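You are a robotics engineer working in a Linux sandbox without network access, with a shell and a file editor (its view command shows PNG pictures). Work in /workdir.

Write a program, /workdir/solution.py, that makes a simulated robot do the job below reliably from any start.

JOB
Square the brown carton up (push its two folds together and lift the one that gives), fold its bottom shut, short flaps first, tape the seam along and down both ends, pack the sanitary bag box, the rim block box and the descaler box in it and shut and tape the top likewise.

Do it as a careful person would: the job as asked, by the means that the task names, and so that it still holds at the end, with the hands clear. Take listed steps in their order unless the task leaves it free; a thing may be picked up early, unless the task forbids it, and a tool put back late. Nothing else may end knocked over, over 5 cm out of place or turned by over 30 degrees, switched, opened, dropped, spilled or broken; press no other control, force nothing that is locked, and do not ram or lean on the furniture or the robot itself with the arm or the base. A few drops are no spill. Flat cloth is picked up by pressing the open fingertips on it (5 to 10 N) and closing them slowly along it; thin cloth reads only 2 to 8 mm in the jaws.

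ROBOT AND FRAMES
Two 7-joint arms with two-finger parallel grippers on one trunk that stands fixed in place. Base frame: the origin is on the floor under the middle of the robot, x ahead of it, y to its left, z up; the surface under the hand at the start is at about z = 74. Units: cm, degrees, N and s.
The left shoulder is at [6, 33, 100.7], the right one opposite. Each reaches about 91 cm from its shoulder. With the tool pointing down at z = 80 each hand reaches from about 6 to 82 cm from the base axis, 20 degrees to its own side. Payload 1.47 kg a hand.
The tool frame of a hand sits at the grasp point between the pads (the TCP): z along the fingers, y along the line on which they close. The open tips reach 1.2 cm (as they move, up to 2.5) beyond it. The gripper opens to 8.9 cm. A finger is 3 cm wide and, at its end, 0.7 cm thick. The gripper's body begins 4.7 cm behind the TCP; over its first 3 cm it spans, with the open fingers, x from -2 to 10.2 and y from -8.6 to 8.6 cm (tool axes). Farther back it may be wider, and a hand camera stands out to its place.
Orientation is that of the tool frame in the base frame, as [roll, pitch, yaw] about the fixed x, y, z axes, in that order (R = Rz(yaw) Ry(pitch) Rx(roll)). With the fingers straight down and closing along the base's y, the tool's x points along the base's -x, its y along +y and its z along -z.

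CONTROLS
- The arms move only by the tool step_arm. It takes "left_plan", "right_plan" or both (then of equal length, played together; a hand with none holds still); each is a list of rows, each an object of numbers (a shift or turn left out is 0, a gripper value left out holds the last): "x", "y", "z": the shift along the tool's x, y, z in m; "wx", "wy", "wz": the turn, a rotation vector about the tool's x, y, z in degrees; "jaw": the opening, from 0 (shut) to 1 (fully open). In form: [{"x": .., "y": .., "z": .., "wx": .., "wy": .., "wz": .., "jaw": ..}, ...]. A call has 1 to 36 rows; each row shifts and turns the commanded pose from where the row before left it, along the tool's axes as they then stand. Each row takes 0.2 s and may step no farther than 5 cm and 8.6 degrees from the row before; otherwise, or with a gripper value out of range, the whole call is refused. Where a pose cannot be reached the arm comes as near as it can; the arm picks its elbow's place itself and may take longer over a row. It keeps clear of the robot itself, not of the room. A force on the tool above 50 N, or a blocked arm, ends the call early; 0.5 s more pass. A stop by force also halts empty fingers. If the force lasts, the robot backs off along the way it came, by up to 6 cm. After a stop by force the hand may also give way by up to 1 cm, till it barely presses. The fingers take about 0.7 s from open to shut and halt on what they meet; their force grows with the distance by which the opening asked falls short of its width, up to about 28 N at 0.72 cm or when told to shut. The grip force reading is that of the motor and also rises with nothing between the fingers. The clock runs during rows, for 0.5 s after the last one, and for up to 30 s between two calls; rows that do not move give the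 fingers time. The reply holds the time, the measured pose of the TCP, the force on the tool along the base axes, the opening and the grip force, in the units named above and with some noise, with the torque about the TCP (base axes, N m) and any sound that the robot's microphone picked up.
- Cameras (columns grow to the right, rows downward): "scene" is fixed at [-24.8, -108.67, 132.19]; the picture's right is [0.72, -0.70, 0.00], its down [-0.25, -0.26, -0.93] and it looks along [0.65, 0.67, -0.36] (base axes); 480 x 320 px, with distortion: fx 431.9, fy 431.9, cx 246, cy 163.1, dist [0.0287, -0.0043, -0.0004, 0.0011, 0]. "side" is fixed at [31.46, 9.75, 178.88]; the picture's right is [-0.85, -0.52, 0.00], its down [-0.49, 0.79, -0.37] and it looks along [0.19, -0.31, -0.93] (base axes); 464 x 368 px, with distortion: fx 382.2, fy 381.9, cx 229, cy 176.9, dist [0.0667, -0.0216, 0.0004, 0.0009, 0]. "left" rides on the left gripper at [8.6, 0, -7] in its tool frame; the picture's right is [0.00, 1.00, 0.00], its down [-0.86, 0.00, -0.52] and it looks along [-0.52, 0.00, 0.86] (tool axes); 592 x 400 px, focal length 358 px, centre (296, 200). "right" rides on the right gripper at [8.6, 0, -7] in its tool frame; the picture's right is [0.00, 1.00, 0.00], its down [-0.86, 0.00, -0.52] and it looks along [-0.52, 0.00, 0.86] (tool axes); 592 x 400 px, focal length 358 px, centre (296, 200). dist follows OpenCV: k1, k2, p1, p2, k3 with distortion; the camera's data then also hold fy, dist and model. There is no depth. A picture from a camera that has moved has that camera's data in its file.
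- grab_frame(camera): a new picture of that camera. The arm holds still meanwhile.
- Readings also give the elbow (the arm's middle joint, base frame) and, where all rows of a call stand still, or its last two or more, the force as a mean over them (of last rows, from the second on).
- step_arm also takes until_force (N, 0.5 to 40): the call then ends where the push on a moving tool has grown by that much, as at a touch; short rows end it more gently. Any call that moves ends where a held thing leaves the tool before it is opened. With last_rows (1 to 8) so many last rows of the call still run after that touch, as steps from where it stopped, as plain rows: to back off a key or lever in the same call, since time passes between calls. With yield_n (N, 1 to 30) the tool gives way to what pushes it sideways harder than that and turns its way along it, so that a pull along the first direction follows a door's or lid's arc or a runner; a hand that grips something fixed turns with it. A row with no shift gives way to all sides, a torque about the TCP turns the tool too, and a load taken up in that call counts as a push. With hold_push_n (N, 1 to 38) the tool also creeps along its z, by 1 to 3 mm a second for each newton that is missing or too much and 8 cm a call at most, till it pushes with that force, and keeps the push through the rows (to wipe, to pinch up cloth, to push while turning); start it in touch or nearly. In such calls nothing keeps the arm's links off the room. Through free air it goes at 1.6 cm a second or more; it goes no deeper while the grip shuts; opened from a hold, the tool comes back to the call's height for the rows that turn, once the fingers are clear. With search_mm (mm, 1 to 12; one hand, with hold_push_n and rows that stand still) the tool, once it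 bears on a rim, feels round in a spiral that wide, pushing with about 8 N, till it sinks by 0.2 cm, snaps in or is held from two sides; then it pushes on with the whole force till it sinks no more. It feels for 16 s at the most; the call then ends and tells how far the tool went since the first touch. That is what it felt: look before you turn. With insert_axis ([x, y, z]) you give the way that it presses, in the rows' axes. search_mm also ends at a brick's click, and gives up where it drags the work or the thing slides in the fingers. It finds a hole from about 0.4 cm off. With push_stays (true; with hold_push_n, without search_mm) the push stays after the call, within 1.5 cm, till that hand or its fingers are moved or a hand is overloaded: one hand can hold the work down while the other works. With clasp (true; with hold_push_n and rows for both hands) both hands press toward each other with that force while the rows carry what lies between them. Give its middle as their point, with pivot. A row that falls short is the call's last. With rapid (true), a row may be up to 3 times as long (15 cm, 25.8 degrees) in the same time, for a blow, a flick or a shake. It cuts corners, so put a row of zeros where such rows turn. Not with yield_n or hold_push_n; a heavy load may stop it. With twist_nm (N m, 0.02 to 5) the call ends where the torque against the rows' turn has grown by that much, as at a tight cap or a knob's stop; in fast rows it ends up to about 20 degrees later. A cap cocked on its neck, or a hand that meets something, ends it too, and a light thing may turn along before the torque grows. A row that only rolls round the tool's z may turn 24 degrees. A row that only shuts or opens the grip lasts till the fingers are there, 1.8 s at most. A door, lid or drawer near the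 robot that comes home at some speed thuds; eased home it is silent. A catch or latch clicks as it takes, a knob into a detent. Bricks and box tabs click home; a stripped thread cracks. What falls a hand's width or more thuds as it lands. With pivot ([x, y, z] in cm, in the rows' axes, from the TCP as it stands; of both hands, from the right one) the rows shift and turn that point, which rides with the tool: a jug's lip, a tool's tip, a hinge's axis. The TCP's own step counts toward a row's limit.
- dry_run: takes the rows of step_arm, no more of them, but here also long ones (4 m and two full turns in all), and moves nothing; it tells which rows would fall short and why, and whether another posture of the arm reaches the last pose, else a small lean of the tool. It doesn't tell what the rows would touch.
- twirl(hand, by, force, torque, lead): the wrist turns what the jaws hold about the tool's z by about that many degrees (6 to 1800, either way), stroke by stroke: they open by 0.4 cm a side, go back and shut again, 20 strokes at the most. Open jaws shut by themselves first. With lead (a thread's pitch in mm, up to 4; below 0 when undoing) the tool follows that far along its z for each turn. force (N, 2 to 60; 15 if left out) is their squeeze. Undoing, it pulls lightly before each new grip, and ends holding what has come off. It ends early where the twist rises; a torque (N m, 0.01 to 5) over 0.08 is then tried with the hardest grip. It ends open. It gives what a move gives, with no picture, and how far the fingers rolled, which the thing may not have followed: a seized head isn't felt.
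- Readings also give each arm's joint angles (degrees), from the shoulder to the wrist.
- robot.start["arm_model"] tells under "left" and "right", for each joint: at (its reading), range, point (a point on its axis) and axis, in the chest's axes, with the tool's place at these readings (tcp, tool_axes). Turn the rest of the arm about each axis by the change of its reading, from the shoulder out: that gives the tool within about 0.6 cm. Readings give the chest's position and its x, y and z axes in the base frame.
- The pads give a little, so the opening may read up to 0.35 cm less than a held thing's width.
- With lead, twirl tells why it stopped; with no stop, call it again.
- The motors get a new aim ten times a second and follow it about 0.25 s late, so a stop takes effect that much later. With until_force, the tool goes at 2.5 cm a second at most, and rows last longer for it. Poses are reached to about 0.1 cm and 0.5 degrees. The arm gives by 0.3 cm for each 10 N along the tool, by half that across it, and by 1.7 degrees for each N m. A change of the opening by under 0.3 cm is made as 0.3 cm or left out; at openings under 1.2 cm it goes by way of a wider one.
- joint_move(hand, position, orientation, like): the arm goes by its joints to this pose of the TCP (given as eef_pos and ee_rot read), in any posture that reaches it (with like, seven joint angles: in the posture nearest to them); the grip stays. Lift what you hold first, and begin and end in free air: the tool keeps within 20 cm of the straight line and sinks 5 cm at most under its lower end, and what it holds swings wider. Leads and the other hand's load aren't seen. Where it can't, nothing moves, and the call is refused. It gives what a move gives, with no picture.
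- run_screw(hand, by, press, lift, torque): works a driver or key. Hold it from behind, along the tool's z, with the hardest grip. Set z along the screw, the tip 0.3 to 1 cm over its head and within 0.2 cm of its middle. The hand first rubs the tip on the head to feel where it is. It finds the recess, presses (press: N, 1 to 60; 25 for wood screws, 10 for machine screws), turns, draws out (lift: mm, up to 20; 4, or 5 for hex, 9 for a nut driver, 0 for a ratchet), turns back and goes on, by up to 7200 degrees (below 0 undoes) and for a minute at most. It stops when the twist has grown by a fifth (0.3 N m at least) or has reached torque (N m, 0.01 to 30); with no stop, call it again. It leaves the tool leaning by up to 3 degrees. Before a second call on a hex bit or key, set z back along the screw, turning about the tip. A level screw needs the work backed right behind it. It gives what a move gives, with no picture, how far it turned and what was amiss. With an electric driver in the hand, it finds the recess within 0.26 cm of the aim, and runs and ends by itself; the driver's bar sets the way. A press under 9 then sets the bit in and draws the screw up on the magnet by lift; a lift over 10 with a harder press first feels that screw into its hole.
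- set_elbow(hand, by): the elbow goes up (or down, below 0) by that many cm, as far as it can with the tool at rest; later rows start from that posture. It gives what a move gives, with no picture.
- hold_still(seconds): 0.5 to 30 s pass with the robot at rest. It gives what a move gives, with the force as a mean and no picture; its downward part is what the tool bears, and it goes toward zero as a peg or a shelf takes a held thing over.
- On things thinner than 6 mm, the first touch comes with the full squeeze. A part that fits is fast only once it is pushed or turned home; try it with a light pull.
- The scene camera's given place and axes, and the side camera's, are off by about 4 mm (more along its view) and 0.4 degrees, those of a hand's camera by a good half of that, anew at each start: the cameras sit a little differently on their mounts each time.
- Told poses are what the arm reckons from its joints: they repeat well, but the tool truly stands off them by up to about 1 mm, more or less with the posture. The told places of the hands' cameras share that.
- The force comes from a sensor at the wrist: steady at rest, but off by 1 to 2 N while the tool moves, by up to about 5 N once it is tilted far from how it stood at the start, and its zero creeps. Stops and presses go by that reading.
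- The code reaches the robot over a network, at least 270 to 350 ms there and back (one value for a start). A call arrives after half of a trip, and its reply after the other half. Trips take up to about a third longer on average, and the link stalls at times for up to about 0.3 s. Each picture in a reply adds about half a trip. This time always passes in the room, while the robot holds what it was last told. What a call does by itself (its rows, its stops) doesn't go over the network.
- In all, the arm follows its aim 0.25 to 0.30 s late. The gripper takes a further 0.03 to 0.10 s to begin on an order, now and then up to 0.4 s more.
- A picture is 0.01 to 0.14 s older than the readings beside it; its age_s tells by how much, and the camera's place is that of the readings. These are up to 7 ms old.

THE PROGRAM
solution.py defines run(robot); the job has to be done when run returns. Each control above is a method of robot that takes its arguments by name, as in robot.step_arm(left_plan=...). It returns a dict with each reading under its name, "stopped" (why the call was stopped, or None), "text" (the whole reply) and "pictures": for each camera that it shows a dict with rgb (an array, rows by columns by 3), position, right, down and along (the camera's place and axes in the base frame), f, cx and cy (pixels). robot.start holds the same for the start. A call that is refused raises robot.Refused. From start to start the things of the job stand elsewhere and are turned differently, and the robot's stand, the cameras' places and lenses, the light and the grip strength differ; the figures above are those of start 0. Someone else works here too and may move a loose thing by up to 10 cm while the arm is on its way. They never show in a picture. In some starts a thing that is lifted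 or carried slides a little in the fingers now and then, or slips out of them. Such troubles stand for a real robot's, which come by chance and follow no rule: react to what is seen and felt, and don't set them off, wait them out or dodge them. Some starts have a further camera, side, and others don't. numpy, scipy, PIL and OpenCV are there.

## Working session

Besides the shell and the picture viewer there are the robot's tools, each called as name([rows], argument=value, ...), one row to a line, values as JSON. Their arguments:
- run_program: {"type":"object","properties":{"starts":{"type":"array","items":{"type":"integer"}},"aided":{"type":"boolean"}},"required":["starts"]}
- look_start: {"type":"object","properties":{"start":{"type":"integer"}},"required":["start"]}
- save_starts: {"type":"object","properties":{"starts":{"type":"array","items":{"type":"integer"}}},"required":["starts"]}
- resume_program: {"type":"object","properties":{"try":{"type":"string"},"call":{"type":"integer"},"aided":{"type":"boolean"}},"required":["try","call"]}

Start 0 reads:
clock: 0.0
left_eef_pos: [38.06, 9.29, 106.11]
left_ee_rot: [-180.0, 0.0, -179.9]
left_contact_force: [0.0, 0.0, 0.0]
left_ft_torque: [0.0, 0.0, 0.0]
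left_gripper_width: 8.88
left_grasp_force: 0.1
left_joint angles: [38.2, -15.6, -1.5, 117.6, -0.4, 78.0, -143.1]
left_elbow: [3.8, 34.89, 130.29]
right_eef_pos: [42.13, -19.19, 108.75]
right_ee_rot: [180.0, 0.0, -180.0]
right_contact_force: [0.0, 0.0, 0.0]
right_ft_torque: [0.0, 0.0, 0.0]
right_gripper_width: 8.88
right_grasp_force: 0.0
right_joint angles: [81.7, -28.9, -46.4, 114.3, -20.6, 86.8, -139.7]
right_elbow: [8.22, -44.38, 128.09]
chest position: [-0.01, 0.02, 100.7]
chest axes: [[1.0, 0.0004, 0.0], [-0.0004, 1.0, 0.0], [0.0, 0.0, 1.0]]
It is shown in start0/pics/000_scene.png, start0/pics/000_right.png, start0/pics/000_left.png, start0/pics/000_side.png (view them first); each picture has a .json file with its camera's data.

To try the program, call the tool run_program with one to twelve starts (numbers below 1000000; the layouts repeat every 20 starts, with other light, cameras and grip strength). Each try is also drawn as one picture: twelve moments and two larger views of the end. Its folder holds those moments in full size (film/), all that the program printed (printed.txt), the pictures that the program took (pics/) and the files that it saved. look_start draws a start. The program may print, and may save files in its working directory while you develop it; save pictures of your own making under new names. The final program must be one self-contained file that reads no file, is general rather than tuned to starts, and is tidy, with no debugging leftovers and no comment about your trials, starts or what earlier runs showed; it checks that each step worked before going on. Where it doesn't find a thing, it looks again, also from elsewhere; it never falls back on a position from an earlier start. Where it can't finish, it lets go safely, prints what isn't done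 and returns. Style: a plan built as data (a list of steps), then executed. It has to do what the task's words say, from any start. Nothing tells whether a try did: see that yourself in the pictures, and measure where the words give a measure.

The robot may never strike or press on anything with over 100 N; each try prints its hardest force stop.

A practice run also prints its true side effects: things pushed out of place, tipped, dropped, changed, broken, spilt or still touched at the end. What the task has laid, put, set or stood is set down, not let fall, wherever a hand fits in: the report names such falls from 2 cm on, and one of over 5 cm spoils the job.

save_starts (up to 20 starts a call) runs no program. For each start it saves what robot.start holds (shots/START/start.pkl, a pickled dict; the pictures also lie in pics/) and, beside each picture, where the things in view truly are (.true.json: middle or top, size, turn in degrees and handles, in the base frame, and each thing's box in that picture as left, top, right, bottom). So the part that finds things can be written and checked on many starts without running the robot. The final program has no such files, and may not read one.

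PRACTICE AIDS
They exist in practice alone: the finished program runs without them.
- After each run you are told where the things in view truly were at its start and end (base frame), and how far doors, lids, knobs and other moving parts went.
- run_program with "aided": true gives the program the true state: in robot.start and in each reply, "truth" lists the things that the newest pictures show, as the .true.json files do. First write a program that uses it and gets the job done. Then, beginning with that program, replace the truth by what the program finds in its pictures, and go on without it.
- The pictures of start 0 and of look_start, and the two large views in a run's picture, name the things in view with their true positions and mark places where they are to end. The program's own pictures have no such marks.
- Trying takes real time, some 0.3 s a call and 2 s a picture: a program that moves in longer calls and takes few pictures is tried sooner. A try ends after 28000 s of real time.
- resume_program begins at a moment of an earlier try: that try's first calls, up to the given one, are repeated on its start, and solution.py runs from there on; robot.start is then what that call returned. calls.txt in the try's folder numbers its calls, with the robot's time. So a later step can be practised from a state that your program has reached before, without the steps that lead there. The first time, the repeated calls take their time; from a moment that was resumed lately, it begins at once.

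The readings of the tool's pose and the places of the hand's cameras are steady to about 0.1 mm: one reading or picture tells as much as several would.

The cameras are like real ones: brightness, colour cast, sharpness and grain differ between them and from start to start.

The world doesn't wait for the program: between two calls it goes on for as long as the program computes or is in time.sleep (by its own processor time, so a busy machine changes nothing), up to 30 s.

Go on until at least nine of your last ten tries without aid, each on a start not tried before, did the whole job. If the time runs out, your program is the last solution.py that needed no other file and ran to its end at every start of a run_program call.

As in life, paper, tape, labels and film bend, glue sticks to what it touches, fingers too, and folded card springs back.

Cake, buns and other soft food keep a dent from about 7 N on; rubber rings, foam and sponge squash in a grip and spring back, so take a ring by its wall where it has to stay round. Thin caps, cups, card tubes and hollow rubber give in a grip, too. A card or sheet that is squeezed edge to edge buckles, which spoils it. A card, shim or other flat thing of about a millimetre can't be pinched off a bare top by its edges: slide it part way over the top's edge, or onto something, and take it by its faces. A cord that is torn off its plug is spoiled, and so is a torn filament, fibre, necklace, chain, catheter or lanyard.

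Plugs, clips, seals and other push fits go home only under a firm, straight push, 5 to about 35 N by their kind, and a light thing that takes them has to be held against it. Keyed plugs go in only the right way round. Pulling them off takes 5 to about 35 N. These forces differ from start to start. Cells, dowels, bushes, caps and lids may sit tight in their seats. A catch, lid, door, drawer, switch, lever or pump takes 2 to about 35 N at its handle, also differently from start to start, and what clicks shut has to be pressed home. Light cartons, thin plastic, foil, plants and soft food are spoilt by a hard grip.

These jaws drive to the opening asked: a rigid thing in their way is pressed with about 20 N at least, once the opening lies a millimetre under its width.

```bash
cd /workdir; ls -laR . | head -50; for f in start0/pics/*.json; do echo $f; cat $f; echo; done; nproc; free -g; python3 -V
```

```text
.:
total 16
drwxr-xr-x  4 agent agent 4096 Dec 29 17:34 .
drwxr-xr-x 22 root  root  4096 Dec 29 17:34 ..
drwxr-xr-x  2 agent agent 4096 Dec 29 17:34 pics
drwxr-xr-x  3 agent agent 4096 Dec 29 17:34 start0

./pics:
total 8
drwxr-xr-x 2 agent agent 4096 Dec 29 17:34 .
drwxr-xr-x 4 agent agent 4096 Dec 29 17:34 ..

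./start0:
total 12
drwxr-xr-x 3 agent agent 4096 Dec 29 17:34 .
drwxr-xr-x 4 agent agent 4096 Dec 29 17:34 ..
drwxr-xr-x 2 agent agent 4096 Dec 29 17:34 pics

./start0/pics:
total 1132
drwxr-xr-x 2 agent agent   4096 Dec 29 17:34 .
drwxr-xr-x 3 agent agent   4096 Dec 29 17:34 ..
-rw-r--r-- 1 agent agent    192 Jan  1  1970 000_left.json
-rw-r--r-- 1 agent agent 260471 Jan  1  1970 000_left.png
-rw-r--r-- 1 agent agent    196 Jan  1  1970 000_right.json
-rw-r--r-- 1 agent agent 331081 Jan  1  1970 000_right.png
-rw-r--r-- 1 agent agent    276 Jan  1  1970 000_scene.json
-rw-r--r-- 1 agent agent 259651 Jan  1  1970 000_scene.png
-rw-r--r-- 1 agent agent    273 Jan  1  1970 000_side.json
-rw-r--r-- 1 agent agent 277422 Jan  1  1970 000_side.png
start0/pics/000_left.json
{"position": [29.5, 9.27, 112.98], "right": [-0.0007, 1.0, -0.0006], "down": [0.8562, 0.001, 0.5166], "along": [0.5166, -0.0001, -0.8562], "f": 358.4, "cx": 296.0, "cy": 200.0, "age_s": 0.029}
start0/pics/000_right.json
{"position": [33.53, -19.22, 115.81], "right": [-0.0007, 1.0, -0.0013], "down": [0.8558, 0.0013, 0.5174], "along": [0.5174, -0.0008, -0.8558], "f": 358.4, "cx": 296.0, "cy": 200.0, "age_s": 0.038}
start0/pics/000_scene.json
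{"position": [-24.8, -108.67, 132.19], "right": [0.7185, -0.6955, 0.0], "down": [-0.2508, -0.2591, -0.9327], "along": [0.6487, 0.6702, -0.3606], "f": 431.9, "cx": 246.0, "cy": 163.1, "fy": 431.9, "dist": [0.0287, -0.0043, -0.0004, 0.0011, 0], "model": "radial", "age_s": 0.09}
start0/pics/000_side.json
{"position": [31.46, 9.75, 178.88], "right": [-0.8517, -0.524, 0.0], "down": [-0.4878, 0.7929, -0.3653], "along": [0.1914, -0.3111, -0.9309], "f": 382.2, "cx": 229.0, "cy": 176.9, "fy": 381.9, "dist": [0.0667, -0.0216, 0.0004, 0.0009, 0], "model": "radial", "age_s": 0.081}
2
               total        used        free      shared  buff/cache   available
Mem:               3           0           3           0           0           3
Swap:              0           0           0
Python 3.13.15
```

View /workdir/start0/pics/000_scene.png

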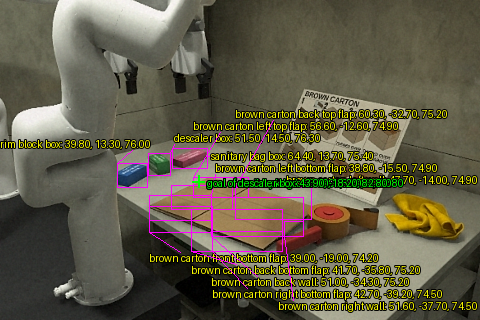

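View /workdir/start0/pics/000_side.png

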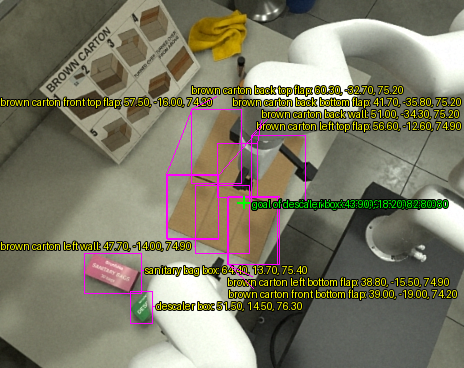

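View /workdir/start0/pics/000_left.png

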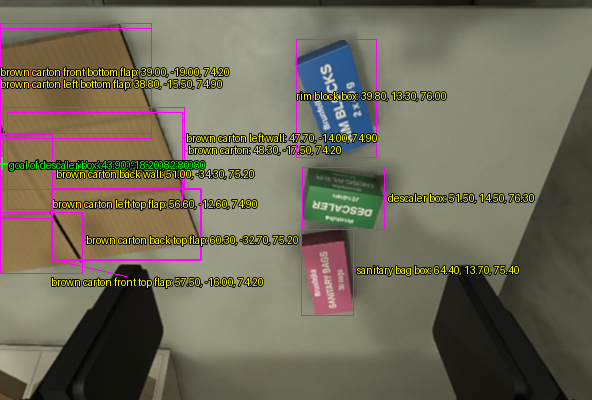

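View /workdir/start0/pics/000_right.png

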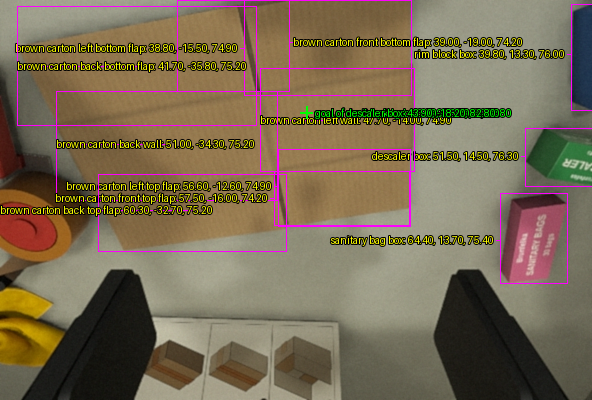

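save_starts(starts=[0,1,2,3,4,5,6,7,8,9,10,11,12,13,14,15,16,17,18,19])

```text
shots/0: start.pkl, pics/000_scene.true.json, pics/000_right.true.json, pics/000_left.true.json, pics/000_side.true.json
shots/1: start.pkl, pics/000_scene.true.json, pics/000_right.true.json, pics/000_left.true.json, pics/000_side.true.json
shots/2: start.pkl, pics/000_scene.true.json, pics/000_right.true.json, pics/000_left.true.json, pics/000_side.true.json
shots/3: start.pkl, pics/000_scene.true.json, pics/000_right.true.json, pics/000_left.true.json, pics/000_side.true.json
shots/4: start.pkl, pics/000_scene.true.json, pics/000_right.true.json, pics/000_left.true.json, pics/000_side.true.json
shots/5: start.pkl, pics/000_scene.true.json, pics/000_right.true.json, pics/000_left.true.json, pics/000_side.true.json
shots/6: start.pkl, pics/000_scene.true.json, pics/000_right.true.json, pics/000_left.true.json, pics/000_side.true.json
shots/7: start.pkl, pics/000_scene.true.json, pics/000_right.true.json, pics/000_left.true.json, pics/000_side.true.json
shots/8: start.pkl, pics/000_scene.true.json, pics/000_right.true.json, pics/000_left.true.json, pics/000_side.true.json
shots/9: start.pkl, pics/000_scene.true.json, pics/000_right.true.json, pics/000_left.true.json, pics/000_side.true.json
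shots/10: start.pkl, pics/000_scene.true.json, pics/000_right.true.json, pics/000_left.true.json, pics/000_side.true.json
shots/11: start.pkl, pics/000_scene.true.json, pics/000_right.true.json, pics/000_left.true.json, pics/000_side.true.json
shots/12: start.pkl, pics/000_scene.true.json, pics/000_right.true.json, pics/000_left.true.json, pics/000_side.true.json
shots/13: start.pkl, pics/000_scene.true.json, pics/000_right.true.json, pics/000_left.true.json, pics/000_side.true.json
shots/14: start.pkl, pics/000_scene.true.json, pics/000_right.true.json, pics/000_left.true.json, pics/000_side.true.json
shots/15: start.pkl, pics/000_scene.true.json, pics/000_right.true.json, pics/000_left.true.json, pics/000_side.true.json
shots/16: start.pkl, pics/000_scene.true.json, pics/000_right.true.json, pics/000_left.true.json, pics/000_side.true.json
shots/17: start.pkl, pics/000_scene.true.json, pics/000_right.true.json, pics/000_left.true.json, pics/000_side.true.json
shots/18: start.pkl, pics/000_scene.true.json, pics/000_right.true.json, pics/000_left.true.json, pics/000_side.true.json
shots/19: start.pkl, pics/000_scene.true.json, pics/000_right.true.json, pics/000_left.true.json, pics/000_side.true.json
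```

```bash
cd /workdir; ls shots/0 shots/0/pics; cat shots/0/pics/000_scene.true.json; echo; python3 -c "
import pickle
d=pickle.load(open('shots/0/start.pkl','rb'))
for k,v in d.items():
    if k=='pictures':
        for c,p in v.items(): print(c,{a:(b if a!='rgb' else b.shape) for a,b in p.items()})
    else: print(k,':',v)
"; pip list 2>/dev/null
```

```text
shots/0:
pics
start.pkl

shots/0/pics:
000_left.json
000_left.png
000_left.true.json
000_right.json
000_right.png
000_right.true.json
000_scene.json
000_scene.png
000_scene.true.json
000_side.json
000_side.png
000_side.true.json
{"time_s": 0.0, "things": [{"name": "brown carton", "centre": [48.3, -17.5, 74.2], "size": [24.0, 10.1, 0.4], "yaw": -81.0, "tilt": 0, "foot_top_z": [74.0, 74.3]}, {"name": "sanitary bag box", "centre": [64.4, 13.7, 75.4], "size": [13.0, 5.5, 2.8], "yaw": -170.0, "tilt": 0, "foot_top_z": [74.0, 76.8], "box": [172, 148, 207, 168]}, {"name": "brown carton inside", "top": [43.9, -18.2, 82.8], "size": [22.8, 15.8], "yaw": -81.0}, {"name": "rim block box", "centre": [39.8, 13.3, 76.0], "size": [10.0, 5.2, 4.0], "yaw": -159.0, "tilt": 0, "foot_top_z": [74.0, 78.0], "box": [117, 163, 147, 187]}, {"name": "descaler box", "centre": [51.5, 14.5, 76.3], "size": [8.5, 4.6, 4.6], "yaw": -100.0, "tilt": 0, "foot_top_z": [74.0, 78.6], "box": [148, 153, 170, 175]}, {"name": "brown carton left bottom flap", "centre": [38.8, -15.5, 74.9], "handles": [[35.8, -18.7, 75.0]], "moves": "turns", "axis": [0.16, -0.99, 0.03], "pivot": [43.1, -14.8, 74.9], "now": 0.0, "shut_open": [90.0, 0.0], "box": [149, 195, 211, 220]}, {"name": "brown carton front bottom flap", "centre": [39.0, -19.0, 74.2], "handles": [[34.9, -15.7, 74.2]], "moves": "turns", "axis": [-0.16, 0.99, 0.0], "pivot": [43.3, -18.3, 74.2], "now": 0.0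, "shut_open": [90.0, 0.0], "box": [149, 206, 212, 232]}, {"name": "brown carton left wall", "centre": [47.7, -14.0, 74.9], "moves": "turns", "axis": [-0.99, -0.16, 0.0], "pivot": [49.1, -22.4, 75.0], "now": 2.0, "shut_open": [90.0, 0.0], "box": [171, 185, 232, 209]}, {"name": "brown carton left top flap", "centre": [56.6, -12.6, 74.9], "handles": [[60.0, -12.0, 74.9]], "moves": "turns", "axis": [-0.16, 0.99, -0.03], "pivot": [52.3, -13.3, 74.9], "now": 0.0, "shut_open": [90.0, 0.0], "box": [193, 177, 248, 197]}, {"name": "brown carton back bottom flap", "centre": [41.7, -35.8, 75.2], "handles": [[38.9, -40.2, 75.2]], "moves": "turns", "axis": [0.16, -0.99, 0.0], "pivot": [46.0, -35.1, 75.2], "now": 0.0, "shut_open": [90.0, 0.0], "box": [191, 209, 282, 251]}, {"name": "brown carton back wall", "centre": [51.0, -34.3, 75.2], "moves": "turns", "axis": [-0.99, -0.16, 0.0], "pivot": [52.9, -46.1, 75.0], "now": 178.0, "shut_open": [90.0, 0.0], "box": [211, 197, 303, 236]}, {"name": "brown carton front top flap", "centre": [57.5, -16.0, 74.2], "handles": [[60.9, -15.4, 74.2]], "moves": "turns", "axis": [0.16, -0.99, 0.0], "pivot": [53.3, -16.7, 74.2], "now": 0.0, "shut_open": [90.0, 0.0]}, {"name": "brown carton right bottom flap", "centre": [42.7, -39.2, 74.5], "handles": [[38.8, -37.0, 74.4]], "moves": "turns", "axis": [-0.16, 0.99, -0.03], "pivot": [47.0, -38.5, 74.5], "now": -0.0, "shut_open": [90.0, 0.0], "box": [212, 231, 282, 251]}, {"name": "brown carton right wall", "centre": [51.6, -37.7, 74.5], "moves": "turns", "axis": [-0.99, -0.16, 0.0], "pivot": [50.2, -29.3, 74.3], "now": 2.0, "shut_open": [90.0, 0.0], "box": [284, 221, 303, 236]}, {"name": "brown carton back top flap", "centre": [60.3, -32.7, 75.2], "handles": [[63.7, -32.2, 75.2]], "moves": "turns", "axis": [-0.16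, 0.99, 0.0], "pivot": [56.0, -33.4, 75.2], "now": 0.0, "shut_open": [90.0, 0.0], "box": [235, 187, 311, 219]}]}
stopped : None
text : clock: 0.0
left_eef_pos: [38.06, 9.29, 106.11]
left_ee_rot: [-180.0, 0.0, -179.9]
left_contact_force: [0.0, 0.0, 0.0]
left_ft_torque: [0.0, 0.0, 0.0]
left_gripper_width: 8.88
left_grasp_force: 0.1
left_joint angles: [38.2, -15.6, -1.5, 117.6, -0.4, 78.0, -143.1]
left_elbow: [3.8, 34.89, 130.29]
right_eef_pos: [42.13, -19.19, 108.75]
right_ee_rot: [180.0, 0.0, -180.0]
right_contact_force: [0.0, 0.0, 0.0]
right_ft_torque: [0.0, 0.0, 0.0]
right_gripper_width: 8.88
right_grasp_force: 0.0
right_joint angles: [81.7, -28.9, -46.4, 114.3, -20.6, 86.8, -139.7]
right_elbow: [8.22, -44.38, 128.09]
chest position: [-0.01, 0.02, 100.7]
chest axes: [[1.0, 0.0004, 0.0], [-0.0004, 1.0, 0.0], [0.0, 0.0, 1.0]]
clock : 0.0
left_eef_pos : [38.06, 9.29, 106.11]
left_ee_rot : [-180.0, 0.0, -179.9]
left_contact_force : [0.0, 0.0, 0.0]
left_ft_torque : [0.0, 0.0, 0.0]
left_gripper_width : 8.88
left_grasp_force : 0.1
left_joint angles : [38.2, -15.6, -1.5, 117.6, -0.4, 78.0, -143.1]
left_elbow : [3.8, 34.89, 130.29]
right_eef_pos : [42.13, -19.19, 108.75]
right_ee_rot : [180.0, 0.0, -180.0]
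right_contact_force : [0.0, 0.0, 0.0]
right_ft_torque : [0.0, 0.0, 0.0]
right_gripper_width : 8.88
right_grasp_force : 0.0
right_joint angles : [81.7, -28.9, -46.4, 114.3, -20.6, 86.8, -139.7]
right_elbow : [8.22, -44.38, 128.09]
chest position : [-0.01, 0.02, 100.7]
chest axes : [[1.0, 0.0004, 0.0], [-0.0004, 1.0, 0.0], [0.0, 0.0, 1.0]]
scene {'position': array([ -24.8 , -108.67,  132.19]), 'right': array([ 0.7185, -0.6955,  0.    ]), 'down': array([-0.2508, -0.2591, -0.9327]), 'along': array([ 0.6487,  0.6702, -0.3606]), 'f': 431.9, 'cx': 246.0, 'cy': 163.1, 'fy': 431.9, 'dist': array([ 0.0287, -0.0043, -0.0004,  0.0011,  0.    ]), 'model': 'radial', 'age_s': 0.09, 'rgb': (320, 480, 3)}
right {'position': array([ 33.53, -19.22, 115.81]), 'right': array([-7.0e-04,  1.0e+00, -1.3e-03]), 'down': array([0.8558, 0.0013, 0.5174]), 'along': array([ 5.174e-01, -8.000e-04, -8.558e-01]), 'f': 358.4, 'cx': 296.0, 'cy': 200.0, 'age_s': 0.038, 'rgb': (400, 592, 3)}
left {'position': array([ 29.5 ,   9.27, 112.98]), 'right': array([-7.e-04,  1.e+00, -6.e-04]), 'down': array([0.8562, 0.001 , 0.5166]), 'along': array([ 5.166e-01, -1.000e-04, -8.562e-01]), 'f': 358.4, 'cx': 296.0, 'cy': 200.0, 'age_s': 0.029, 'rgb': (400, 592, 3)}
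side {'position': array([ 31.46,   9.75, 178.88]), 'right': array([-0.8517, -0.524 ,  0.    ]), 'down': array([-0.4878,  0.7929, -0.3653]), 'along': array([ 0.1914, -0.3111, -0.9309]), 'f': 382.2, 'cx': 229.0, 'cy': 176.9, 'fy': 381.9, 'dist': array([ 0.0667, -0.0216,  0.0004,  0.0009,  0.    ]), 'model': 'radial', 'age_s': 0.081, 'rgb': (368, 464, 3)}
arm_model : {'left': {'at': [38.24, -15.62, -1.5, 117.59, -0.4, 78.04, -143.08], 'range': [[-175.0, 175.0], [-116.0, 118.0], [-175.0, 175.0], [-3.0, 181.0], [-175.0, 175.0], [-95.0, 178.0], [-175.0, 175.0]], 'point': [[6.0, 33.0, 0.0], [6.0, 33.0, 0.0], [-0.2, 37.88, 28.22], [3.86, 34.86, 29.63], [31.98, 13.83, 30.11], [31.98, 13.83, 30.11], [38.05, 9.27, 20.4]], 'axis': [[0.0, 0.0, -1.0], [0.619, 0.7854, 0.0], [0.2115, -0.1667, -0.9631], [0.599, 0.8007, -0.0071], [-0.7825, 0.5871, 0.2075], [0.6001, 0.7999, -0.0002], [0.0004, 0.0, 1.0]], 'slides': [False, False, False, False, False, False, False], 'tcp': [38.05, 9.27, 5.42], 'tool_axes': [[-1.0, -0.0008, 0.0004], [-0.0008, 1.0, 0.0], [-0.0004, 0.0, -1.0]]}, 'right': {'at': [81.67, -28.91, -46.37, 114.3, -20.56, 86.78, -139.69], 'range': [[-175.0, 175.0], [-116.0, 118.0], [-175.0, 175.0], [-3.0, 181.0], [-175.0, 175.0], [-95.0, 178.0], [-175.0, 175.0]], 'point': [[6.0, -33.0, 0.0], [6.0, -33.0, 0.0], [3.95, -47.02, 25.65], [8.17, -44.43, 27.4], [36.31, -24.11, 32.72], [36.31, -24.11, 32.72], [42.11, -19.2, 23.02]], 'axis': [[0.0, 0.0, 1.0], [-0.9895, 0.1448, 0.0], [-0.07, -0.4784, 0.8754], [-0.591, 0.7268, 0.3499], [0.7612, 0.6461, -0.0562], [-0.6471, 0.7624, -0.0008], [0.0005, -0.0006, -1.0]], 'slides': [False, False, False, False, False, False, False], 'tcp': [42.11, -19.21, 8.04], 'tool_axes': [[-1.0, -0.0003, -0.0005], [-0.0003, 1.0, -0.0006], [0.0005, -0.0006, -1.0]]}}
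```

```bash
cd /workdir; mkdir -p v; cat > mont.py <<'E'
import sys, cv2, numpy as np
def mont(files,out,cols=2,scale=1.0,label=True):
    ims=[cv2.imread(f) if isinstance(f,str) else f for f in files]
    ims=[cv2.resize(i,None,fx=scale,fy=scale,interpolation=cv2.INTER_CUBIC if scale>1 else cv2.INTER_AREA) for i in ims]
    h=max(i.shape[0] for i in ims); w=max(i.shape[1] for i in ims)
    rows=(len(ims)+cols-1)//cols
    M=np.zeros((rows*h,cols*w,3),np.uint8)
    for k,i in enumerate(ims):
        r,c=divmod(k,cols); M[r*h:r*h+i.shape[0],c*w:c*w+i.shape[1]]=i
        if label and isinstance(files[k],str): cv2.putText(M,files[k][-26:],(c*w+3,r*h+12),cv2.FONT_HERSHEY_SIMPLEX,0.4,(0,255,255),1)
    cv2.imwrite(out,M)
if __name__=='__main__':
    mont(sys.argv[4:],sys.argv[1],int(sys.argv[2]),float(sys.argv[3]))
E
python3 mont.py v/a.png 2 1.7 shots/0/pics/000_{scene,side,left,right}.png; python3 mont.py v/b.png 4 1 shots/{0..19}/pics/000_scene.png;  python3 mont.py v/c.png 5 0.85 shots/{0..19}/pics/000_side.png
```

```text
(no output)
```

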